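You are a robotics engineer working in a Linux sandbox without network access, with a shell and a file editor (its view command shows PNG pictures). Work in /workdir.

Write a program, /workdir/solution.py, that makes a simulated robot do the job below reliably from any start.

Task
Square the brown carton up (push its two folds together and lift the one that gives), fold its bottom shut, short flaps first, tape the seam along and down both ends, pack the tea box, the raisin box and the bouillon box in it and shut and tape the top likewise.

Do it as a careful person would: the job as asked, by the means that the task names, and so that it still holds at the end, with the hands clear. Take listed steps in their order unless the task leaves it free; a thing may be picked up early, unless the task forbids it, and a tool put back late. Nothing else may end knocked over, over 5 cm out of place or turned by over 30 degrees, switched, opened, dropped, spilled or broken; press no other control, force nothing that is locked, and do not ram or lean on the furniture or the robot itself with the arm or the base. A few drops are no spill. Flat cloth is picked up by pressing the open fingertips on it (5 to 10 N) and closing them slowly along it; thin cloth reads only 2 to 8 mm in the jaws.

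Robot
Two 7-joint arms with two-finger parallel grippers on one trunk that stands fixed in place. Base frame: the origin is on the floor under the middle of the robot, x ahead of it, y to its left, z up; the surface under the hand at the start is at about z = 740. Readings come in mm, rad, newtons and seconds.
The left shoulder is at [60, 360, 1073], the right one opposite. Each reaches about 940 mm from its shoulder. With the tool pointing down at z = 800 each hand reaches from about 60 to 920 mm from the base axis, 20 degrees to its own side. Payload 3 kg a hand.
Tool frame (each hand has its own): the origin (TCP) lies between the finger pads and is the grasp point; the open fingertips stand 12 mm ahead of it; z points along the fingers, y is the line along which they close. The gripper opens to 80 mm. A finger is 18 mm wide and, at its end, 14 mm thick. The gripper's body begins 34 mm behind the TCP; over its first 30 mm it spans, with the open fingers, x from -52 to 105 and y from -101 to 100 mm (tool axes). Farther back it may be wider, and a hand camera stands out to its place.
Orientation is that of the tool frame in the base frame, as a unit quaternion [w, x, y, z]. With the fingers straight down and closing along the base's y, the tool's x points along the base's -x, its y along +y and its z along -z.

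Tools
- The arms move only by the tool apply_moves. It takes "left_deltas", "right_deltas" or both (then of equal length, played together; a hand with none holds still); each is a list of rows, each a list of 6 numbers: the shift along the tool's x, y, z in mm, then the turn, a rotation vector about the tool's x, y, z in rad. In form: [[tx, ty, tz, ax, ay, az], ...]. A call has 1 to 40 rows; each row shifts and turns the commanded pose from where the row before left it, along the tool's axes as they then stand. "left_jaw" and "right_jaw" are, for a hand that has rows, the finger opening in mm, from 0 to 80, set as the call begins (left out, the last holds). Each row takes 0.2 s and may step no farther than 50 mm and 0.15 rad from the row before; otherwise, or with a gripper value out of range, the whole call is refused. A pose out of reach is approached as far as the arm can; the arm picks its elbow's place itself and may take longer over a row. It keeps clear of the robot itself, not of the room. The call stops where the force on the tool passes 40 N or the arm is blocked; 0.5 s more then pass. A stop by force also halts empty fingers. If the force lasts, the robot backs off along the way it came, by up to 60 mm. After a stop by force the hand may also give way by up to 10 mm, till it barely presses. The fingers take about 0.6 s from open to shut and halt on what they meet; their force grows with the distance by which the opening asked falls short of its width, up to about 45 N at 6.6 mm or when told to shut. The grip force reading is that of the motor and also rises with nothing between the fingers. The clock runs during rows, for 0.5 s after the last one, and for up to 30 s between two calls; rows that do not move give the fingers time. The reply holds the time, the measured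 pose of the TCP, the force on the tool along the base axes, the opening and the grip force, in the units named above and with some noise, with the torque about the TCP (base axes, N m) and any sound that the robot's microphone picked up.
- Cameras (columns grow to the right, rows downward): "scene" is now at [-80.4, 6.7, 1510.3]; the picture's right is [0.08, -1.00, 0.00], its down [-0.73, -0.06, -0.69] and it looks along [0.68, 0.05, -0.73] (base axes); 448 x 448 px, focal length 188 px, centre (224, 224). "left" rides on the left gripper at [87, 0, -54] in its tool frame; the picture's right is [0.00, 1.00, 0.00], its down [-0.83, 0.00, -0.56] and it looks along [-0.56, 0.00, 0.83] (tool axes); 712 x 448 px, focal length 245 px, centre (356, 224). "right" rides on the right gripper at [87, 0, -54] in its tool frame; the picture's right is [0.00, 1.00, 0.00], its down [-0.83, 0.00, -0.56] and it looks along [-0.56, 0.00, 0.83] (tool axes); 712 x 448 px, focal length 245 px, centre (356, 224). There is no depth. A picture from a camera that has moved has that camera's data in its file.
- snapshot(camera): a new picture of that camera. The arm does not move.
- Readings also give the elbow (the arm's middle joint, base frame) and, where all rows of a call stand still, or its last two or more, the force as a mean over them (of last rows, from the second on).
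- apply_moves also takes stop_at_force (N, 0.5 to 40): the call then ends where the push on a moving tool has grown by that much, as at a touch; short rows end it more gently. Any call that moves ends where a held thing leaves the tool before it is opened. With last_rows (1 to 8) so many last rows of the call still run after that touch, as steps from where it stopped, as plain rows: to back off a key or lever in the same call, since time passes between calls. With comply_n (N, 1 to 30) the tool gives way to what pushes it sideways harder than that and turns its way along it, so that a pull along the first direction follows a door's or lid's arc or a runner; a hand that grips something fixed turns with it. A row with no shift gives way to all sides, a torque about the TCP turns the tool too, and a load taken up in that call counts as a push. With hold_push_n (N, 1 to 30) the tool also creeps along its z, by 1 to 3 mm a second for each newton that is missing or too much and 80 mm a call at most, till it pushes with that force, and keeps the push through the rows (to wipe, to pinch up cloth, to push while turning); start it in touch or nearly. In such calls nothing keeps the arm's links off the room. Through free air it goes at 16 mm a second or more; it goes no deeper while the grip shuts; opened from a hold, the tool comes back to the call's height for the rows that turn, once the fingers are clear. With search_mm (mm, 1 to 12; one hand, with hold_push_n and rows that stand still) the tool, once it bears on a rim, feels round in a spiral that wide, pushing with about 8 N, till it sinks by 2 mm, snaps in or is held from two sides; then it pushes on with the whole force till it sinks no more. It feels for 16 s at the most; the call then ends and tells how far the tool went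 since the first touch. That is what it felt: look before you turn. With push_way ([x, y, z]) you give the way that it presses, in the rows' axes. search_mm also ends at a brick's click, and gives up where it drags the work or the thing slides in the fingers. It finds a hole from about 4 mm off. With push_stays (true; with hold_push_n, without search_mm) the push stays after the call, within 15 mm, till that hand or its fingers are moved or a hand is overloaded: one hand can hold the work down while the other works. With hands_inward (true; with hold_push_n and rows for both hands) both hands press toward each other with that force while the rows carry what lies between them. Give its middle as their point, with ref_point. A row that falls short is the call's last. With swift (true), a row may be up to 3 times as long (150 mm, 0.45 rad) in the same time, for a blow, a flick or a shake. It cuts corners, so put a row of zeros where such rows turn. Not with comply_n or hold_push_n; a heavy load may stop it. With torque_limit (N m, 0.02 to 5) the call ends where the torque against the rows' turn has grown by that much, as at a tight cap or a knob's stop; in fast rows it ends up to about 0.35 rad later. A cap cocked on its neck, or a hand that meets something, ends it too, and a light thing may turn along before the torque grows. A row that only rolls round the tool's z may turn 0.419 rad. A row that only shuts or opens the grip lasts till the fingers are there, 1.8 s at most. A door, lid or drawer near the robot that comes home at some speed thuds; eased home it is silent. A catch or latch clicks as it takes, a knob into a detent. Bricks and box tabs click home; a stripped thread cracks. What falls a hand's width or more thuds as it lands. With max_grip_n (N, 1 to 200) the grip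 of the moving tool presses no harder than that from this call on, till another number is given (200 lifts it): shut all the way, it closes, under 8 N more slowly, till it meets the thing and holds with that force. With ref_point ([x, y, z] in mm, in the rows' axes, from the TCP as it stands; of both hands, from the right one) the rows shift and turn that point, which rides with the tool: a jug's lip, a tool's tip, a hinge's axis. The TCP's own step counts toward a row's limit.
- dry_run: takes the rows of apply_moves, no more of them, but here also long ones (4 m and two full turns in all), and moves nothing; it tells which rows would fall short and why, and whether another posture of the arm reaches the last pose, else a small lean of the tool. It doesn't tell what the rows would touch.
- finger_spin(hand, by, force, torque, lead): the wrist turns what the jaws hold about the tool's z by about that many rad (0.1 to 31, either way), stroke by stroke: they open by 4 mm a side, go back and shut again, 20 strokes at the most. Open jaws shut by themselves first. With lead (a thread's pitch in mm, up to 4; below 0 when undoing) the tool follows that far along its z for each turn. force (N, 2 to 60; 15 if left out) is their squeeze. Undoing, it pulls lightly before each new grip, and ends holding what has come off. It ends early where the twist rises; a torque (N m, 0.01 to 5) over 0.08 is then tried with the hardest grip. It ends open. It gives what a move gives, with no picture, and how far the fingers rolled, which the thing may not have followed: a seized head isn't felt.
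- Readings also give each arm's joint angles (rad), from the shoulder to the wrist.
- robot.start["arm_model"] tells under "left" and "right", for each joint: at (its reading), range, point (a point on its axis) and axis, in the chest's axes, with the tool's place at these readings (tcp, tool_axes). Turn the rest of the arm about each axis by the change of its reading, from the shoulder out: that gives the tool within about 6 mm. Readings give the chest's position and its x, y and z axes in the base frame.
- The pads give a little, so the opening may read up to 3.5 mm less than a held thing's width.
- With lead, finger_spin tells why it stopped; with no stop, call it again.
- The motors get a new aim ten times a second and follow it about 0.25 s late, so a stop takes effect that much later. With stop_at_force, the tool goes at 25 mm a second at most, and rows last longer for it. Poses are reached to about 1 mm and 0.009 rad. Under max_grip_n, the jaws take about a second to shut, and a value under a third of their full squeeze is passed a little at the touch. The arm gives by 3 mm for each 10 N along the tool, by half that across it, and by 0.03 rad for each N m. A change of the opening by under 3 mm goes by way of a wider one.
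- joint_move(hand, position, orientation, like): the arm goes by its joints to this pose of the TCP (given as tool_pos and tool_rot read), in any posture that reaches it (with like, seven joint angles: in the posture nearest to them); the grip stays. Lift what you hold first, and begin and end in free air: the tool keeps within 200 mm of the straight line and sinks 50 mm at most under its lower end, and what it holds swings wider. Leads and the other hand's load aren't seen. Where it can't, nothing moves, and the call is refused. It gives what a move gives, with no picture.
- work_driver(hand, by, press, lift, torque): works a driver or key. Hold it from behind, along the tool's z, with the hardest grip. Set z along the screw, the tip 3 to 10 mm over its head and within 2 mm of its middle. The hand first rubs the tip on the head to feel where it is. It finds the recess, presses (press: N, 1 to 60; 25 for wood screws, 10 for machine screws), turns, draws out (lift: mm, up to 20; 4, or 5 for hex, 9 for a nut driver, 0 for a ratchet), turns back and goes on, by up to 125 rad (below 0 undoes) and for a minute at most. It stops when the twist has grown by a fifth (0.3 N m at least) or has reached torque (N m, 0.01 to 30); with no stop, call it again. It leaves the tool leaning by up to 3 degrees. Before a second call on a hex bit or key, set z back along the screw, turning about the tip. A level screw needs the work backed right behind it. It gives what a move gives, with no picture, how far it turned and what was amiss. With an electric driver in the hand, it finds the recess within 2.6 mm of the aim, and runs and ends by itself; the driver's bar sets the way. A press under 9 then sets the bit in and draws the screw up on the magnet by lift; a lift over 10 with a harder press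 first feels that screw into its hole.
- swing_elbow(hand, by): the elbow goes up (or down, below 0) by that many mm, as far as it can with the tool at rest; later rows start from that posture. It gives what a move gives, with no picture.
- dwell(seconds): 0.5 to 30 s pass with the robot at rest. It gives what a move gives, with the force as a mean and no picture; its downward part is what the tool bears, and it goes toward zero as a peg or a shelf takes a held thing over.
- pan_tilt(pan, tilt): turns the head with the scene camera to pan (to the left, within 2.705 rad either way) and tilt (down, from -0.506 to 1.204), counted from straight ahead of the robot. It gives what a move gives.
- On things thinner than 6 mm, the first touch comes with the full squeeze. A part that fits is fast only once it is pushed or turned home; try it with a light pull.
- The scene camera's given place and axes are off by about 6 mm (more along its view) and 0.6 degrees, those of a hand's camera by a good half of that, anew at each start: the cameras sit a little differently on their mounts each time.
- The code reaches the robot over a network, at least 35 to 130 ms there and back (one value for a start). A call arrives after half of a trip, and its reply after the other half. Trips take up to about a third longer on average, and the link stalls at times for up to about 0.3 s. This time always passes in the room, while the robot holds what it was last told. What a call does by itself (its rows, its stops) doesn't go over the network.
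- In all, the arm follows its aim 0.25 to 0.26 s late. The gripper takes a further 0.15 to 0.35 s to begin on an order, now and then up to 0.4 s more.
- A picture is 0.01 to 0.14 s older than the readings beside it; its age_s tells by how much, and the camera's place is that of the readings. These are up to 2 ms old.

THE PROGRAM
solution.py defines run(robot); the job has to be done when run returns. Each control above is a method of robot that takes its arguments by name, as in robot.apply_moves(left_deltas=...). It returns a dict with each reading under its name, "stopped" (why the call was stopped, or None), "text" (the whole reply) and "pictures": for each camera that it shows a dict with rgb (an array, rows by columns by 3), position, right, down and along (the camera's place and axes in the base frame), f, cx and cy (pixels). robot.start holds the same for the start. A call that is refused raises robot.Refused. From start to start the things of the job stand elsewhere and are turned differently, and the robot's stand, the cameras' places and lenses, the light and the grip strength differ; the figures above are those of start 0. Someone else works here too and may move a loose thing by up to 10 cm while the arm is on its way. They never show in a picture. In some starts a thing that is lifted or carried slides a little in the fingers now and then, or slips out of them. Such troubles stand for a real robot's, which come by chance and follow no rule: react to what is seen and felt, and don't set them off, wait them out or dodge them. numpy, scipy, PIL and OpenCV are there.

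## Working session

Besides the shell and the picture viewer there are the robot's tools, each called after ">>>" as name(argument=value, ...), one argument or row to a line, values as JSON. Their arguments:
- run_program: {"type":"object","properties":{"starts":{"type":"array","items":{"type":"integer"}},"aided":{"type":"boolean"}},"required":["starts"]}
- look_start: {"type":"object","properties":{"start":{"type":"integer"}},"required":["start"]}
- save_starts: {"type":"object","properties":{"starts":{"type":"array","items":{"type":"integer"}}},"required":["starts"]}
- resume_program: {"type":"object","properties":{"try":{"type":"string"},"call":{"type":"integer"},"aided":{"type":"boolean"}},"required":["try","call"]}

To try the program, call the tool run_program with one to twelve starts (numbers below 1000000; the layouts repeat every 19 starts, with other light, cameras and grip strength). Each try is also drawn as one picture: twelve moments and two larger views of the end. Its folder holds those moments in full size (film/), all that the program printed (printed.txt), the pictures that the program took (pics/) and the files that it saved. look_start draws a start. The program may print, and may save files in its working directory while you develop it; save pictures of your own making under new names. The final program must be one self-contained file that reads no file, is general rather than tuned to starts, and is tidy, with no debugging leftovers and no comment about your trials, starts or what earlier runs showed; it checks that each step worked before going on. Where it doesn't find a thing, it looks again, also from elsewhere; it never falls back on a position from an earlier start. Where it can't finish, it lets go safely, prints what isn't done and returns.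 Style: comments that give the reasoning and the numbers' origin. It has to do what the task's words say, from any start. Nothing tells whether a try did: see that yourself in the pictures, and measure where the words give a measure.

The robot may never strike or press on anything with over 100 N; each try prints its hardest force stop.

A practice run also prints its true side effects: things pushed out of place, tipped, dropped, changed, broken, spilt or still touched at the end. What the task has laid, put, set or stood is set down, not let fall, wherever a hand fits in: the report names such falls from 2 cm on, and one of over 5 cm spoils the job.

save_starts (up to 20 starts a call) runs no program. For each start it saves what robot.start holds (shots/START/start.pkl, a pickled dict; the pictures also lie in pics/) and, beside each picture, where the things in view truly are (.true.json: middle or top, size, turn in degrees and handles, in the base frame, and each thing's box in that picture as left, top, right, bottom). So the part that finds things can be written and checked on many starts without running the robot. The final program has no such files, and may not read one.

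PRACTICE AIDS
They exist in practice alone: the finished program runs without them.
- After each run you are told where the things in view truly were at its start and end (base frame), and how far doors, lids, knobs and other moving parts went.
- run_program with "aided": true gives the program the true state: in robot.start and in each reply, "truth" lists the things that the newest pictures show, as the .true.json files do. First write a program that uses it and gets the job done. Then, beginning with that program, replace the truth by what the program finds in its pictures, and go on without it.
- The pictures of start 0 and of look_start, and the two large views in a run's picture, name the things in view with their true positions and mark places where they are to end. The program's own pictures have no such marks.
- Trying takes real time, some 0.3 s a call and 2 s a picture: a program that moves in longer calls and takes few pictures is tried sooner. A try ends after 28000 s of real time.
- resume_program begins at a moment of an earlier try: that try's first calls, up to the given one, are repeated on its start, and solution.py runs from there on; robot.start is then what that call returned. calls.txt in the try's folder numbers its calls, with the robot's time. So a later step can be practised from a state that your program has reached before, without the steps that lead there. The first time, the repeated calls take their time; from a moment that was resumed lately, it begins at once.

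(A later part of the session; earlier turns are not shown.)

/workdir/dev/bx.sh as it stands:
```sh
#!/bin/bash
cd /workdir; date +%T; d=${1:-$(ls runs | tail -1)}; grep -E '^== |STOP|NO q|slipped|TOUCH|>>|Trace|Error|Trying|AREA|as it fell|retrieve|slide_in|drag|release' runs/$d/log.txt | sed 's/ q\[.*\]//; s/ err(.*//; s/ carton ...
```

>>> resume_program(
  try="070_start84",
  call=188,
  aided=true,
)

```text
start 84: the program ran to its end; ended at 670 s after 141 calls; force stops 0; side effects: give tea was dropped, not set down; tea box was let fall 13 cm into its place; picture: runs/081_start84/film.png
truly, at the start (base frame, mm): brown carton middle [645.0, -267.0, 742.0], turned -66.0 degrees; tea box middle [647.0, 82.0, 760.0], turned 167.0 degrees; brown carton inside top [605.0, -285.0, 818.0], turned -66.0 degrees; raisin box middle [622.0, -84.0, 755.0], turned -161.0 degrees; bouillon box middle [772.0, 46.0, 756.0], turned 171.0 degrees; brown carton back bottom flap middle [624.0, -440.0, 751.0], turned to 0.0 degrees (shut 90.0, open 0.0); brown carton front bottom flap middle [564.0, -303.0, 742.0], turned to 0.0 degrees (shut 90.0, open 0.0); brown carton left bottom flap middle [556.0, -273.0, 748.0], turned to 0.0 degrees (shut 90.0, open 0.0); brown carton back wall middle [705.0, -404.0, 751.0], turned to 178.0 degrees (shut 90.0, open 0.0); brown carton left wall middle [633.0, -239.0, 748.0], turned to 2.0 degrees (shut 90.0, open 0.0); brown carton back top flap middle [787.0, -369.0, 751.0], turned to 0.0 degrees (shut 90.0, open 0.0); brown carton left top flap middle [711.0, -205.0, 748.0], turned to 0.0 degrees (shut 90.0, open 0.0); brown carton front top flap middle [727.0, -231.0, 742.0], turned to 0.0 degrees (shut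 90.0, open 0.0)
truly, at the end (base frame, mm): brown carton middle [568.0, 3.0, 792.0], turned 87.0 degrees; tea box middle [646.0, 2.0, 796.0], turned 177.0 degrees; raisin box middle [645.0, -53.0, 762.0], turned 180.0 degrees; brown carton back top flap middle [722.0, 2.0, 881.0], turned to -1.0 degrees (shut 90.0, open 0.0); brown carton back wall middle [721.0, 2.0, 792.0], turned to 92.5 degrees (shut 90.0, open 0.0); brown carton left top flap middle [639.0, -138.0, 858.0], turned to -61.0 degrees (shut 90.0, open 0.0); brown carton right top flap middle [650.0, 143.0, 857.0], turned to -61.7 degrees (shut 90.0, open 0.0); brown carton front top flap middle [533.0, 5.0, 858.0], turned to -66.7 degrees (shut 90.0, open 0.0); brown carton left wall middle [639.0, -104.0, 792.0], turned to 87.5 degrees (shut 90.0, open 0.0); brown carton right wall middle [650.0, 109.0, 792.0], turned to 87.5 degrees (shut 90.0, open 0.0); brown carton back bottom flap middle [683.0, 4.0, 742.0], turned to 90.0 degrees (shut 90.0, open 0.0); brown carton left bottom flap middle [640.0, -66.0, 745.0], turned to 89.7 degrees (shut 90.0, open 0.0); brown carton right bottom flap middle [650.0, 71.0, 745.0], turned to 89.7 degrees (shut 90.0, open 0.0); brown carton front bottom flap middle [606.0, 1.0, 742.0], turned to 90.0 degrees (shut 90.0, open 0.0); leaflet middle [977.0, -199.0, 873.0], turned -81.0 degrees; red tape gun middle [738.0, -700.0, 769.0], turned -14.0 degrees
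truly, parts that move: brown carton back bottom flap turns from 90 (shut) to 0 (open) degrees: 0 at the start, 0 to 90 on the way, 90 at the end; brown carton front bottom flap turns from 90 (shut) to 0 (open) degrees: 0 at the start, 0 to 90.1 on the way, 90 at the end; brown carton left bottom flap turns from 90 (shut) to 0 (open) degrees: 0 at the start, 0 to 89.8 on the way, 89.7 at the end; brown carton back wall turns from 90 (shut) to 0 (open) degrees: 178 at the start, 92.5 to 178 on the way, 92.5 at the end; brown carton left wall turns from 90 (shut) to 0 (open) degrees: 2 at the start, 2 to 87.5 on the way, 87.5 at the end; brown carton back top flap turns from 90 (shut) to 0 (open) degrees: 0 at the start, -1 to 0 on the way, -1 at the end; brown carton left top flap turns from 90 (shut) to 0 (open) degrees: 0 at the start, -62.1 to 0 on the way, -61 at the end; brown carton front top flap turns from 90 (shut) to 0 (open) degrees: 0 at the start, -67.1 to 0 on the way, -66.7 at the end
ok
```

```bash
cd /workdir && dev/bx.sh | grep -v touch_inside
```

```text
01:02:23
== 13 pack the raisin box (call 188, 0s) corner 87.5
== DROP raisin box 90 950
AREA raisin box 4540 [  0.8  13.6 780. ] 1.6
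AREA raisin box 4512 [ -0.7  12.9 780. ] 1.6
 #212 retrieve L(644,-27,781)w54 | raisin(647,-27,759)y178t180 
 #213 retrieve L(644,-27,781)w54
 #215 stow L(640,-75,792)w54 TOUCH | raisin(643,-83,771)y179t158 
 #216 release L(640,-75,792)w61 | raisin(643,-90,762)y179t180 
AREA raisin box 4908 [ -1.7 -61.3 780. ] -1.9
== 14 pack the bouillon box (call 221, 455s) corner 87.5
== DROP bouillon box 48 900
AREA bouillon box 3520 [ -4.7  74.9 780. ] 6.3
 #240 slide_inside L(642,-105,795)F(0,4,6)w0 | raisin(648,-118,762)y-173t180 bouillon(647,30,763)y178 
AREA bouillon box 3584 [ -4.1  75.5 780. ] 3.6
 #248 slide_inside L(644,-15,797)F(-1,0,5)w0 | raisin(648,-116,762)y-175t180 bouillon(644,-2,763)y-180t1 
AREA bouillon box 3472 [ -4.1  43.2 780. ] 4.1
 #256 slide_inside L(644,-12,797)F(-1,2,5)w0 | bouillon(643,-27,762)y-180t6 
AREA bouillon box 3524 [ -4.4  17.6 780. ] 6.7
 #264 retrieve L(644,-45,791)F(-1,-2,3)w43 | raisin(648,-105,763)y-176t178 bouillon(644,-42,759)y175 
AREA bouillon box 3516 [ -3.1   2.4 780. ] -1.5
 #272 retrieve L(643,-44,791)F(0,-2,3)w46 | raisin(648,-100,762)y-175t179 
AREA bouillon box 3504 [ -3.7   2.2 780. ] 0.6
 #280 retrieve L(644,-45,791)F(0,-3,4)w45 | raisin(648,-95,763)y-176t177 bouillon(644,-41,759)y177 
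AREA bouillon box 3452 [ -2.5   5.8 780. ] 3.2
 #288 retrieve L(644,-46,791)F(-1,0,3)w49 | raisin(646,-91,762)y180t180 bouillon(644,-40,759)y179 
AREA bouillon box 3436 [ -3.3   7.  780. ] 6.3
 #296 retrieve L(644,-44,791)w51
The bouillon box stays in the carton as it fell.
== 15 pack the tea box (call 296, 608s) corner 87.5
== DROP tea box 40 950
AREA tea box 7000 [  1.4  -4.2 780. ] 0.6
AREA tea box 6880 [  1.4  -4.  780. ] 1.1
 #320 retrieve L(643,3,792)w55 | tea(646,3,796)y177t2 
 #321 retrieve L(643,3,792)w55
 #323 stow L(643,2,792)w55 TOUCH | tea(647,2,796)y177t2 
 #324 release L(643,2,793)w62 | tea(646,2,796)y177t2 
AREA tea box 6808 [  2.6   0.6 780. ] 0.3
== END ok 670s
```

```bash
cd /workdir && wc -l src/*.py && cat src/p1_geometry.py src/p2_vision.py
```

```text
  246 src/p1_geometry.py
  242 src/p2_vision.py
  174 src/p3_rig.py
  903 src/p4_job.py
 1565 total
"""Set up a flat carton, tape its bottom, pack three boxes in it, and shut and tape its top.

Lengths are in mm, angles in degrees, forces in N, places in the robot's base frame.
A pose is a pair (position, 3 x 3 axes).

The carton weighs under 1 N and a crease takes about 0.3 N m to bend, so one hand alone would only
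shove it about. Every fold is therefore made by both hands against each other, or by one while the
other holds, and the carton is turned between steps so that the flaps in work lie left and right.
"""
import contextlib
import copy
import functools
import itertools
import math

import cv2
import numpy as np
from scipy.spatial.transform import Rotation

# ---------------------------------------------------------------- geometry

X, Y, Z = np.eye(3)
SIDES = {"left": 1, "right": -1}
TABLE = 740.0


def vec(*numbers):
    return np.array(numbers, float)


def norm(v):
    return float(np.linalg.norm(v))


def sin(angle):
    return math.sin(math.radians(angle))


def cos(angle):
    return math.cos(math.radians(angle))


def wrap(angle, period=360):
    return (angle + period / 2) % period - period / 2


def span(start, end, step):
    """Even steps from start to end, both included, none longer than step."""
    return np.linspace(start, end, max(1, math.ceil(abs(end - start) / step)) + 1)


def heading(angle):
    return vec(cos(angle), sin(angle), 0)


def turn(axis, angle):
    return cv2.Rodrigues(np.asarray(axis, float) * math.radians(angle))[0]


def axes(fingers, camera_side):
    return np.column_stack([camera_side, np.cross(fingers, camera_side), fingers])


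def leaning(out, lean):
    """Axes of a hand whose camera is on the side `out` and whose wrist leans that way from upright."""
    return axes(-cos(lean) * Z - sin(lean) * out, cos(lean) * out - sin(lean) * Z)


DOWN = leaning(-X, 0)


def with_point(point, R, at):
    """The pose with axes R that brings `point` of the tool frame to the place `at`."""
    return np.asarray(at, float) - R @ np.asarray(point, float), R


class Frame:
    """A place and heading on the table. Heights stay those of the base frame."""

    def __init__(self, x, y, yaw=0.0):
        self.origin, self.yaw, self.R = vec(x, y, 0), yaw, turn(Z, yaw)

    def points(self, P):
        return self.origin + np.asarray(P, float) @ self.R.T

    def local(self, P):
        return (np.asarray(P, float) - self.origin) @ self.R

    def pose(self, pose):
        return self.points(pose[0]), self.R @ pose[1]

    def toward(self, other, part):
        x, y, _ = self.origin + part * (other.origin - self.origin)
        return Frame(x, y, self.yaw + part * (other.yaw - self.yaw))


# ---------------------------------------------------------------- the things, as sets of convex parts

# Each thing has a state, the doubt in each of its numbers before a look, the colours of its parts, and a blot:
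# the height and size of the first colour's patch, and how far its middle may be from that of the patch.
# guises() are the other ways in which it may be found: fallen on another side, half open, with flaps sprung up.

CUBE = np.array(list(itertools.product((0, 1), repeat=3)), float)

# The carton is 210 x 150 mm inside, of 3.5 mm board. Heights count from the middle of its walls.
LENGTH, WIDTH, BOARD, FLAP = 210.0, 150.0, 3.5, 75.0
END, SIDE = (LENGTH + BOARD) / 2, (WIDTH + BOARD) / 2   # from the middle to a short, a long flap's crease
SHORT_CREASE, LONG_CREASE = 47.0, 51.0                  # the long flaps fold over the short ones
SEALED = LONG_CREASE + BOARD / 2                        # to the outside of a shut end
OPEN = LONG_CREASE + FLAP                               # to the edge of an open one

BOXES = {"raisin": (85.0, 54.0, 30.0), "bouillon": (75.0, 45.0, 32.0), "tea": (105.0, 56.0, 40.0)}

# The tape gun lies on its side. Its frame has x from the handle toward the roller, and z up.
GUN_HEIGHT = 29.0                       # of that frame over the table
# The gun is held on its handle, as near the roll as the fingers fit. Even there its weight turns it
# between the pads till the handle's end lies against the hand, at 19 degrees; so it is taken that way.
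GUN_GRIP, GUN_HOLD = vec(-41, -16.7, 0), leaning(-X, 19)
GUN_ROLLER = vec(142, -50.5, 0)
ROLLER_RADIUS = 12.0


def block(low, high):
    return np.asarray(low, float) + CUBE * np.subtract(high, low)


def drum(x, y, radius, *heights):
    return np.array([(x + radius * cos(angle), y + radius * sin(angle), z) for z in heights for angle in range(0, 360, 15)])


GUN_HANDLE = np.vstack([block(vec(-152.5, -27.7, -17) + bevel, vec(-22, -5.7, 15) - bevel) for bevel in 3.5 - 3.5 * np.eye(3)])
GUN_HUB, GUN_REEL = drum(37, 9.8, 37.4, 24), drum(37, 9.8, 53.5, -25, 23)
GUN_NOSE = np.vstack([drum(*GUN_ROLLER[:2], ROLLER_RADIUS, -25, 23), drum(85, 35, 0.5, -25, 23)])     # the tape's run to the roller
GUN_PLATE = vec((149, -49, -28), (64, 20, -28), (-42, 20, -28), (-42, -34, -28), (139, -56, -28))


class Gun:
    """State: x, y, yaw, and how far its nose is tipped up. After a fall it may also be rolled about its handle."""
    name = "tape gun"
    blot, sectors = (785, 120, 110), [range(low, low + 60, 6) for low in range(-180, 180, 60)]
    RESTS = [(0, 0), (-90, 24), (-90, -27), (90, 7), (180, 0)]      # roll and tip with which it comes to rest

    def __init__(self, place=(0, 0, 0), roll=0, tip=0):
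        self.roll = roll
        # The tape has the carton's colour, so it is matched only where the red hub is hidden.
        self.colours = ["red", "card", "card", "steel"] if roll else ["red"]
        self.shapes = [GUN_HANDLE, GUN_REEL, GUN_NOSE, GUN_PLATE] if roll else [GUN_HANDLE, GUN_HUB]
        # Upside down the fingers have to stay behind the side plate; on edge they grip it too.
        offset, self.width = {0: ((0, 0, 0), 22.0), 90: ((6, 0, -7), 44.0), 180: ((-18, 0, 0), 22.0)}[abs(roll)]
        self.grip = GUN_GRIP + offset
        self.state, self.doubt = vec(*place, tip), vec(30, 30, 15, 10 if roll else 0.01)

    def frame(self):
        return Frame(*self.state[:3])

    def guises(self):
        return [vars(Gun(self.state[:3], *rest)) for rest in self.RESTS]

    def points(self, P, state):
        R = turn(Y, -state[3]) @ turn(X, self.roll)
        height = max(GUN_HEIGHT, -min(np.vstack([GUN_REEL, GUN_NOSE]) @ R[2]))
        return Frame(*state[:3]).points(P @ R.T + (TABLE + height) * Z)

    def parts(self, state):
        return [self.points(shape, state) for shape in self.shapes]

    def grasp(self):
        return self.points(self.grip, self.state), self.frame().R @ turn(Y, -self.state[3]) @ GUN_HOLD


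class Box:
    """State: x, y, yaw. The size is given as it lies: length, width, height."""
    blot, sectors = (760, 60, 30), [range(-90, 90, 6)]

    def __init__(self, name, size):
        self.name, self.colours, self.size = name + " box", [name], vec(*size)
        self.state, self.doubt = np.zeros(3), vec(30, 30, 20)
        self.home = None    # the hand's pose when it was taken for packing

    def frame(self):
        return Frame(*self.state[:3])

    def guises(self):
        return [{"size": self.size[[0, 2, 1]]}]

    def parts(self, state):
        return [Frame(*state).points((CUBE - (0.5, 0.5, 0)) * self.size + TABLE * Z)]


class Carton:
    """State: x, y, yaw, the angle between its walls, and how far the four flaps in work are folded in.

    Its own axes are a (along the seam), b (across) and c (out of the end in work). Standing or
    lying, yaw is the heading of a; on end, that of c. The flaps are those at +a, -a, +b and -b.
    """
    name, colours = "carton", ["card"]
    blot, sectors = (747, 260, 70), [range(-90, 90, 6)]
    ATTITUDES = {"standing": np.eye(3), "lying": np.column_stack([X, Z, -Y]), "on end": np.column_stack([-Z, Y, X])}

    def __init__(self, attitude, sealed, x, y, yaw, corner=90.0, flaps=(0, 0, 0, 0)):
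        self.attitude, self.sealed = attitude, sealed     # sealed: the end that is not in work is shut
        self.state = vec(x, y, yaw, corner, *flaps)
        self.doubt = vec(30, 30, 15, 5, 10, 10, 10, 10)

    def frame(self, quarter=0):
        """The carton's place; with quarter = 90, turned so that the seam runs along the frame's y."""
        x, y, yaw = self.state[:3]
        return Frame(x, y, yaw - quarter)

    @property
    def middle(self):
        """Height of the walls' middle when it stands."""
        return TABLE + (SEALED if self.sealed else OPEN)

    @property
    def rim(self):
        return self.middle + LONG_CREASE

    @property
    def flaps(self):
        return self.state[4:]

    def guises(self):
        if self.attitude == "lying":
            return [{"state": vec(*self.state[:3], corner, 0, 0, 0, 0), "doubt": vec(30, 30, 15, 10, 1, 1, 1, 1)}
                    for corner in (163, 138, 114)]
        return [{"state": vec(*self.state[:4], *np.minimum(self.flaps, (60, 60, 42, 42)))}]

    def parts(self, state):
        a, b = X * LENGTH / 2, heading(state[3]) * WIDTH / 2
        panels = []
        for (middle, along, crease), fold in zip(
                ((a, b, SHORT_CREASE), (-a, -b, SHORT_CREASE), (b, -a, LONG_CREASE), (-b, a, LONG_CREASE)), state[4:]):
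            out = vec(along[1], -along[0], 0) / norm(along)
            centre = middle + out * BOARD / 2
            panels.append((centre - crease * Z, 2 * along, BOARD * out, 2 * crease * Z))
            # The slots between the flaps take about 2.5 mm off each of their sides.
            slotted = 2 * along * (1 - 2.5 / norm(along))
            for up, angle in ((Z, fold), (-Z, 90.0 * self.sealed)):
                panels.append((centre + crease * up, slotted, BOARD * (cos(angle) * out + sin(angle) * up),
                               FLAP * (cos(angle) * up - sin(angle) * out)))
        panels = np.array(panels)
        corners = (panels[:, :1] + (CUBE - (0.5, 0.5, 0)) @ panels[:, 1:]) @ self.ATTITUDES[self.attitude].T
        height = {"standing": self.middle, "lying": TABLE + BOARD + b[1], "on end": TABLE + BOARD + LENGTH / 2}
        return list(Frame(*state[:3]).points(corners + height[self.attitude] * Z))


# ---------------------------------------------------------------- seeing

# Colours are judged by log(R/G) and log(B/G), which shade does not change. The table is the
# reference for a camera's cast; white lies at WHITE from it. Glare only moves a colour toward
# white, so each material keeps its direction from there: (hue from, hue to, least saturation).
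TABLE_CAST, WHITE = vec(-0.105, -0.165), vec(0.07, 0.16)
HUES = {"table": (227, 266, 0.07), "card": (288, 334, 0.12), "red": (336, 375, 0.33),
        "tea": (185, 225, 0.11), "raisin": (25, 85, 0.07), "bouillon": (267, 289, 0.2), "steel": (0, 0, 0)}


class View:
    """One picture, with its camera's geometry and its pixels sorted by material."""

    def __init__(self, picture, cast, mount):
        self.mount, self.floor = mount, False
        self.eye = vec(*picture["position"])
        self.axes = np.column_stack([picture["right"], picture["down"], picture["along"]])
        self.focal, self.centre = picture["f"], vec(picture["cx"], picture["cy"]) - 0.5
        self.rgb = cv2.GaussianBlur(np.asarray(picture["rgb"], np.float32), (0, 0), 0.8)
        self.shape = self.rgb.shape[:2]
        logs = np.log(self.rgb + 4)
        chroma = logs[..., [0, 2]] - logs[..., [1]]
        self.cast = self.table_colour(chroma, cast)
        self.tint = (chroma - self.cast - WHITE).astype(np.float32)
        self.saturation = np.hypot(self.tint[..., 0], self.tint[..., 1])
        self.hue = np.degrees(np.arctan2(self.tint[..., 1], self.tint[..., 0]))

    def table_colour(self, chroma, guess):
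        """The commonest colour near the guess, among unclipped pixels where the table should be."""
        x, y = self.ground(TABLE)
        bright = self.rgb.max(axis=2)
        sample = chroma[(x > 590) & (x < 950) & (y > -750) & (y < 330) & (bright > 40) & (bright < 240)][::7]
        for radius in (0.17, 0.1, 0.06, 0.04, 0.04):
            near = sample[np.linalg.norm(sample - guess, axis=1) < radius]
            if len(near) > 150:
                guess = np.median(near, axis=0)
        return guess

    def camera(self):
        """Place and axes of the camera, corrected by how it sits on its mount."""
        return self.eye + self.axes @ self.mount[:3], self.axes @ cv2.Rodrigues(np.radians(self.mount[3:]))[0]

    def project(self, points):
        eye, R = self.camera()
        seen = (points - eye) @ R
        return self.centre + self.focal * seen[..., :2] / np.maximum(seen[..., 2:], 1.0)

    def ground(self, height):
        """x and y at which each pixel's ray comes down to that height."""
        eye, R = self.camera()
        rows, columns = np.indices(self.shape, dtype=np.float32)
        u, v = (columns - self.centre[0]) / self.focal, (rows - self.centre[1]) / self.focal
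        ray = [R[i, 0] * u + R[i, 1] * v + R[i, 2] for i in range(3)]
        reach = (height - eye[2]) / np.minimum(ray[2], -1e-3)
        return eye[0] + reach * ray[0], eye[1] + reach * ray[1]

    def mask(self, colour):
        low, high, saturation = HUES[colour]
        return ((self.hue - low) % 360 < high - low) & (self.saturation > saturation)

    def evidence(self, *colours):
        """1 on these colours, 0 on others, and in between on what is grey: print, glare or the robot."""
        image = np.where(self.saturation < 0.07, 0.3, 0)
        for colour in colours:
            image = np.where(self.mask(colour), np.where(self.floor & (colour == "card"), np.nan, 1), image)
        return image.astype(np.float32)

    def leave_out_floor(self, table):
        """The floor is as brown as the carton, so brown seen past the table's edge tells nothing."""
        x, y = self.ground(TABLE)
        self.floor = (x < table.front + 3) | (y > table.left - 3)

    def read(self, image, pixels, outside=0.0):
        flat = np.asarray(pixels, np.float32).reshape(-1, pixels.shape[-2], 2)
        values = cv2.remap(image, flat, None, cv2.INTER_LINEAR, borderValue=(outside,) * 3)
        return values.reshape(pixels.shape[:-1] + image.shape[2:])

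    def holds(self, pixels, border=3):
        return np.all((pixels > border) & (pixels < vec(*self.shape[::-1]) - border - 1), axis=-1)


def outline(view, thing, spacing=5.0):
    """Points on a thing's outline in a view: their two corners, the share of the second, the normal, the pixel."""
    parts = thing.parts(thing.state)
    pixels = view.project(np.vstack(parts))
    hulls, first = [], 0
    for part in parts:
        hulls.append(first + cv2.convexHull(pixels[first:first + len(part)].astype(np.float32), returnPoints=False)[:, 0])
        first += len(part)
    start, end = np.concatenate(hulls), np.concatenate([np.roll(hull, -1) for hull in hulls])
    edges = pixels[end] - pixels[start]
    lengths = np.maximum(np.linalg.norm(edges, axis=1), 1e-6)
    normals = edges[:, ::-1] * (1, -1) / lengths[:, None]
    counts = np.minimum(np.round(lengths / spacing), 60).astype(int)
    # Steel has no colour of its own, so it only hides what is behind it.
    counts *= np.repeat(np.resize(thing.colours, len(parts)) != "steel", [len(hull) for hull in hulls])
    edge = np.repeat(np.arange(len(counts)), counts)
    share = np.concatenate([(np.arange(n) + 0.5) / max(n, 1) for n in counts])[:, None]
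    corners = np.vstack(parts)
    at = view.project(corners[start[edge]] * (1 - share) + corners[end[edge]] * share)
    keep = view.holds(at)
    bounds = np.cumsum([0] + [len(hull) for hull in hulls[:-1]])
    for beyond in (1.0, 4.0):
        depth = (at + beyond * normals[edge]) @ normals.T - np.sum(pixels[start] * normals, axis=1)
        keep &= np.maximum.reduceat(depth, bounds, axis=1).min(axis=1) > 0 if len(at) else keep
    return start[edge][keep], end[edge][keep], share[keep], normals[edge][keep], at[keep]


def find_edges(view, evidence, at, normals, reach):
    """How far along each normal the colour ends, in pixels, and whether it clearly does."""
    steps = np.arange(-reach - 4, reach + 4.5, 1.0)
    profile = view.read(evidence, at[:, None] + steps[:, None] * normals[:, None], np.nan)
    drop = np.nan_to_num(sum(profile[:, 4 - k:len(steps) - 4 - k] - profile[:, 4 + k:len(steps) - 4 + k]
                             for k in range(1, 5)) / 4)
    best = np.argmax(drop * (1 - 0.3 * (steps[4:-4] / reach) ** 2), axis=1)
    found = drop[np.arange(len(at)), best] > 0.4
    # Colour bleeds a little across an edge; the edge itself is where the picture changes fastest.
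    fine = steps[4:-4][best][:, None] + np.arange(-2.25, 2.3, 0.5)
    change = np.sum(np.diff(view.read(view.rgb, at[:, None] + fine[..., None] * normals[:, None]), axis=1) ** 2, axis=2)
    weight = change ** 2 + 1e-6
    return np.sum(weight * (fine[:, 1:] - 0.25), axis=1) / weight.sum(axis=1), found


def fit(things, views, reaches=(14, 10, 6, 4, 3, 3), mounts=()):
    """Moves the things, and the given camera mounts, till the outlines lie on the pictures' edges.

    Returns the share of outline points that then lie on an edge.
    """
    unknowns = [thing.state for thing in things] + list(mounts)
    # A hand's camera sits about 3.5 mm and 0.35 degrees off its stated place.
    doubt = np.concatenate([thing.doubt for thing in things] + [vec(3, 3, 3, 0.3, 0.3, 0.3)] * len(mounts))
    prior = np.concatenate(unknowns)
    slots = [(array, i) for array in unknowns for i in range(len(array))]
    evidence = {(thing, view): view.evidence(*thing.colours) for thing in things for view in views}
    matches = []

    def misses():
        corners = {thing: np.vstack(thing.parts(thing.state)) for thing in things}
        return np.concatenate([
            np.sum((view.project(corners[thing][a] * (1 - share) + corners[thing][b] * share) - edge) * normals, axis=1)
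            for thing, view, a, b, share, normals, edge in matches])

    for reach in reaches:
        matches, total = [], 0
        for thing, view in evidence:
            a, b, share, normals, at = outline(view, thing)
            if len(at):
                offset, ok = find_edges(view, evidence[thing, view], at, normals, reach)
                matches.append((thing, view, a[ok], b[ok], share[ok], normals[ok], (at + offset[:, None] * normals)[ok]))
                total += np.sum(np.isfinite(view.read(evidence[thing, view], at + 4 * normals)))
        if sum(len(match[2]) for match in matches) < 8:
            return 0.0
        miss, slopes = misses(), []
        for array, i in slots:
            array[i] += 0.01
            slopes.append((misses() - miss) / 0.01)
            array[i] -= 0.01
        slopes, step = np.array(slopes).T, np.zeros(len(slots))
        for tolerance in (reach, reach / 2, reach / 3, reach / 3):
            # Neighbouring points err alike, so each counts as a measurement good to about 2 pixels.
            weighted = slopes.T * (0.25 / (1 + ((miss + slopes @ step) / tolerance) ** 2) ** 2)
            step = np.linalg.solve(weighted @ slopes + np.diag(doubt ** -2.0),
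                                   (prior - np.concatenate(unknowns)) / doubt ** 2 - weighted @ miss)
        for (array, i), change in zip(slots, step):
            array[i] += change
    return float(np.sum(np.abs(misses()) < 2.0) / max(total, len(miss)))


def search(thing, views, radius):
    """Places and headings, around the thing's present ones, at which most of it has its colours: the best first."""
    chance = np.random.default_rng(0)
    parts = thing.parts(thing.state)
    body = thing.frame().local([chance.dirichlet(np.full(len(part), 1.2 / len(part)), 180 // len(parts)) @ part for part in parts])
    main = np.resize(thing.colours, len(parts)) == thing.colours[0]
    # Parts of other colours than the first may shine or hide each other, but they never look like the table.
    layers = [(view, np.vstack(body[which]), cv2.GaussianBlur(np.nan_to_num(image, nan=0.5), (0, 0), 3)) for view in views
              for which, image in ((main, view.evidence(thing.colours[0])), (~main, 1 - view.evidence("table"))) if which.any()]
    steps = np.linspace(-radius, radius, 21)
    shifts = np.array([(x, y, 0) for x in steps for y in steps]) + thing.frame().origin
    found = []
    for yaws in thing.state[2] + np.array(thing.sectors):
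        scores = np.array([sum(view.read(image, view.project(shifts[:, None] + points @ turn(Z, yaw).T), 0.3).mean(axis=1)
                               for view, points, image in layers) for yaw in yaws])
        k, i = np.unravel_index(np.argmax(scores), scores.shape)
        found.append((-scores[k, i], shifts[i, 0], shifts[i, 1], yaws[k]))
    return [place for _, *place in sorted(found)]


def patch(views, colour, height, size, table):
    """Where on the table the views show most of a colour within a square of that size."""
    cell = 5.0
    x, y = np.meshgrid(np.arange(table.front, table.front + 480, cell), np.arange(table.left - 1320, table.left, cell))
    grid = np.dstack([x, y, np.full(x.shape, height)])
    votes, looks = np.zeros(x.shape, np.float32), np.zeros(x.shape, np.float32)
    for view in views:
        pixels = view.project(grid)
        votes += view.read(view.mask(colour) * np.minimum(view.saturation / 0.3, 1), pixels)
        looks += view.holds(pixels)
    cells = int(size / cell) | 1
    density = cv2.GaussianBlur(votes / np.maximum(looks, 1), (0, 0), cells / 3, borderType=cv2.BORDER_CONSTANT)
    best = np.unravel_index(np.argmax(density), density.shape)
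    return x[best], y[best]


def match(thing, views, radius, table):
    """Fits the thing after a search within that radius of its place, or all over the table for None."""
    if radius is None:
        height, size, radius = thing.blot
        thing.state[:2] = patch(views, thing.colours[0], height, size, table)
    fits, rest = [], thing.state[3:]
    for place in search(thing, views, radius) if radius else [thing.state[:3]]:
        thing.state = vec(*place, *rest)
        quality = fit([thing], views)
        # A small piece at a picture's border would fit in many ways.
        shown = min(max(view.holds(view.project(part)).mean() for view in views) for part in thing.parts(thing.state)[:2])
        fits.append((quality * min(1, shown / 0.3), thing.state))
    quality, thing.state = max(fits, key=lambda one: one[0])
    return quality


def darkness(views, frame, x):
    """How much darker than the card beside it the flat carton's flaps are along a line at that x."""
    rows = [end * y for end in (-1, 1) for y in range(60, 121, 5)]
    grid = frame.points([[(x + across, y, TABLE + 2 * BOARD) for across in range(-12, 13)] for y in rows])
    lines = [view.read(view.rgb, view.project(grid)).mean(axis=2) + 1 for view in views if view.holds(view.project(grid)).all()]
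    return sum(1 - np.median(line.min(axis=1) / np.median(line, axis=1)) for line in lines)


class Table:
    """The table's front edge (x) and left edge (y), found where its colour ends."""

    def __init__(self, views):
        x, y = np.meshgrid(np.arange(420, 760, 2.0), np.arange(-400, 700, 2.0), indexing="ij")
        grid = np.dstack([x, y, np.full(x.shape, TABLE)])
        votes = sum(view.read(view.mask("table").astype(np.float32), view.project(grid)) for view in views)
        green = votes / np.maximum(sum(view.holds(view.project(grid)) for view in views), 1)
        rows = green[:, y[0] < 300].mean(axis=1)
        self.front = float(x[np.argmax(rows[8:] - rows[:-8]) + 4, 0])
        columns = green[(x[:, 0] > self.front + 10) & (x[:, 0] < self.front + 70)].mean(axis=0)
        self.left = float(y[0, np.argmax(np.cumsum((columns - 0.5) * (y[0] > 150)))])
```

```bash
cd /workdir && cat src/p3_rig.py
```

```text
# ---------------------------------------------------------------- moving

class Trouble(Exception):
    """A step that did not work, in words."""


SHOULDERS = {hand: vec(60, 360 * side, 1073) for hand, side in SIDES.items()}
# Joint angles with the elbow up and a little outward, for a hand above the work.
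ELBOW_UP = [0.1, 0.0, 0.3, 2.2, 0.25, 0.8, -0.9]
# The two edges of the fingertips: on the camera's side, which is the lower one when the hand leans, and opposite.
HEEL, TOE = vec(9, 0, 12), vec(-9, 0, 12)
# Blocks in the tool frame around the gripper's body, its camera and the wrist, with about 8 to spare.
HAND = [((-32, -109, -105), (32, 109, -26)), ((0, -32, -105), (122, 32, -35)), ((-62, -62, -260), (62, 62, -85))]


def reaches(hand, pose, spare=14):
    """Whether the arm's 719 are enough: its wrist joint lies 209 behind the TCP and 88 off the tool's axis."""
    x, y, z = (SHOULDERS[hand] - pose[0]) @ pose[1]
    return math.hypot(math.hypot(x, y) - 88, z + 209) < 719 - spare


def shifted(pose, by):
    return pose[0] + by, pose[1]


def at_height(pose, z):
    return shifted(pose, (z - pose[0][2]) * Z)


def row(start, end):
    """Shift and turn from one pose to another, in the axes of the first."""
    return np.concatenate([(end[0] - start[0]) @ start[1], Rotation.from_matrix(start[1].T @ end[1]).as_rotvec()])


def after(pose, step):
    return pose[0] + pose[1] @ step[:3], pose[1] @ cv2.Rodrigues(step[3:])[0]


def both(value):
    return dict.fromkeys(SIDES, value)


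class Rig:
    """The robot, moved by poses in the base frame."""

    def __init__(self, robot):
        self.robot, self.reply = robot, robot.start
        self.aim = {hand: self.pose(hand) for hand in SIDES}
        self.mounts = {hand: np.zeros(6) for hand in SIDES}
        self.casts = both(TABLE_CAST)

    def pose(self, hand):
        w, x, y, z = self.reply[hand + "_tool_rot"]
        return vec(*self.reply[hand + "_tool_pos"]), Rotation.from_quat([x, y, z, w]).as_matrix()

    def force(self, hand):
        return vec(*self.reply[hand + "_wrist_force"])

    def width(self, hand):
        return self.reply[hand + "_width"]

    def heard(self, sound):
        return sound in str(self.reply.get("heard"))

    def look(self, *hands):
        return [View(self.robot.snapshot(camera=hand)["pictures"][hand], self.casts[hand], self.mounts[hand])
                for hand in hands]

    def call(self, control, **arguments):
        try:
            self.reply = control(**arguments)
        except self.robot.Refused as refusal:
            raise Trouble(str(refusal)) from refusal
        return self.reply["stopped"]

    def move(self, legs, step=40.0, jaws=None, rest=0, **options):
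        """Leads the hands straight from leg to leg (each a dict of hand: pose), `step` mm in 0.2 s at most.

        Returns whether a touch that was asked for ended the move. Any other stop is a Trouble.
        """
        jaws = jaws or {}
        hands = [hand for hand in SIDES if hand in jaws or any(hand in leg for leg in legs)]
        track = [dict(self.aim)]
        for leg in legs:
            start = track[-1]
            ways = {hand: row(start[hand], leg.get(hand, start[hand])) for hand in hands}
            count = int(max(max(norm(way[:3]) / step, norm(way[3:]) / 0.14) for way in ways.values()) - 0.01) + 1
            track += [{hand: after(start[hand], ways[hand] * k / count) for hand in hands} for k in range(1, count + 1)]
        track += track[-1:] * rest
        for first in range(0, len(track) - 1, 40):
            part = track[first:first + 41]
            rows = {hand + "_deltas": [row(a[hand], b[hand]).tolist() for a, b in zip(part, part[1:])] for hand in hands}
            openings = {hand + "_jaw": float(width) for hand, width in jaws.items() if first == 0}
            stop = self.call(self.robot.apply_moves, **rows, **openings, **options)
            short = "out of reach" in self.reply["text"]
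            # Rows count from the commanded poses. After a stop those are where the hands stand.
            if stop:
                self.aim = {hand: self.pose(hand) for hand in SIDES}
                if "as much as was asked" in stop:
                    return True
                raise Trouble(stop)
            for hand in hands:
                # An unloaded hand is within 1 mm of its pose, so leaning on the reading keeps errors from adding up.
                trust = 1 if short else vec(0.5, 0.5, 0.5, 0.1, 0.1, 0.1) * (norm(self.force(hand)) < 1.5)
                self.aim[hand] = after(part[-1][hand], trust * row(part[-1][hand], self.pose(hand)))
            if short and max(norm(self.aim[hand][0] - part[-1][hand][0]) for hand in hands) > 20:
                raise Trouble("a pose is out of reach")
        return False

    def unwind(self, hand):
        """The arm picks its elbow's place itself, and in time lets it wander inward, into the other's way."""
        if abs(self.reply[hand + "_joint angles"][2] - ELBOW_UP[2]) > 0.5:
            self.call(self.robot.joint_move, hand=hand, position=self.reply[hand + "_tool_pos"],
                      orientation=self.reply[hand + "_tool_rot"], like=ELBOW_UP)
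            self.aim[hand] = self.pose(hand)

    def go(self, hand, *poses, jaw=None, **options):
        return self.move([{hand: pose} for pose in poses], jaws=None if jaw is None else {hand: jaw}, **options)

    def shift(self, hand, by, **options):
        return self.go(hand, shifted(self.aim[hand], by), **options)

    def press(self, hand, toward, least, weight=0.0):
        """Shifts the hand till it presses with `least` or a little more, or what it holds pries the jaws apart."""
        # The arm gives by about 1 mm for each newton at the roller, and by less than half that at the fingers.
        width, give, way, step = self.width(hand), 1.0, 0.0, 0.0
        for _ in range(9):
            lack = least + 2.5 - (weight - self.force(hand)) @ toward
            if abs(lack) < 2.5 or self.width(hand) > width + 0.6:
                return way * toward
            if lack * step < 0:
                give /= 2.5
            step = np.clip(give * lack, -4, 4)
            self.shift(hand, step * toward, rest=5)
            way += step
        raise Trouble(f"the {hand} hand does not bear on the carton")

    def grip(self, hand, width, force=200):
        self.go(hand, self.aim[hand], jaw=width, max_grip_n=force)
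        return self.width(hand)


# ---------------------------------------------------------------- poses of the hands at the carton

# A finger's corners along its length: it thickens from 14 at its end to 25 near the gripper's body.
FINGERS = np.array([(x, side * np.interp(z, (-22, -5), (25, 14)), z)
                    for x in (-9, 9) for side in (-1, 1) for z in np.arange(-34, 12.1, 0.5)])


def at_flap(crease, out, fold, radius, R, inside=False):
    """Fingers with axes R against a flap that is folded in by `fold`, their tips `radius` from its crease."""
    along = cos(fold) * Z - sin(fold) * out
    face = (cos(fold) * out + sin(fold) * Z) * (-1 if inside else 1)
    corners = (FINGERS - 12 * Z) @ R.T
    sunk = -(corners[radius + corners @ along <= FLAP] @ face).min()
    return with_point(12 * Z, R, crease + radius * along + (sunk + BOARD / 2) * face)


def clamp(frame, x, z, half, pitch, lean=45):
    """Both hands against opposite walls. They lean outward, so that only the fingertips touch."""
    return {hand: frame.pose(with_point(TOE, turn(Y, pitch) @ leaning(side * Y, lean), (x, side * half, z)))
            for hand, side in SIDES.items()}


def overlooking(hand, place):
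    """An upright hand, over all that stands on the table, whose camera has the place near the middle of its picture."""
    out = (SHOULDERS[hand] - place) * (1, 1, 0)
    return place + max(90, norm(out) - 760) * out / norm(out) + 1000 * Z, leaning(out / norm(out), 0)


def on_seam(frame, x, y, z):
    """The open left hand turned across the seam by 15 degrees, so that a fingertip is on each long flap."""
    return frame.pose(with_point(HEEL, leaning(heading(105), 45), (x, y, z)))
```

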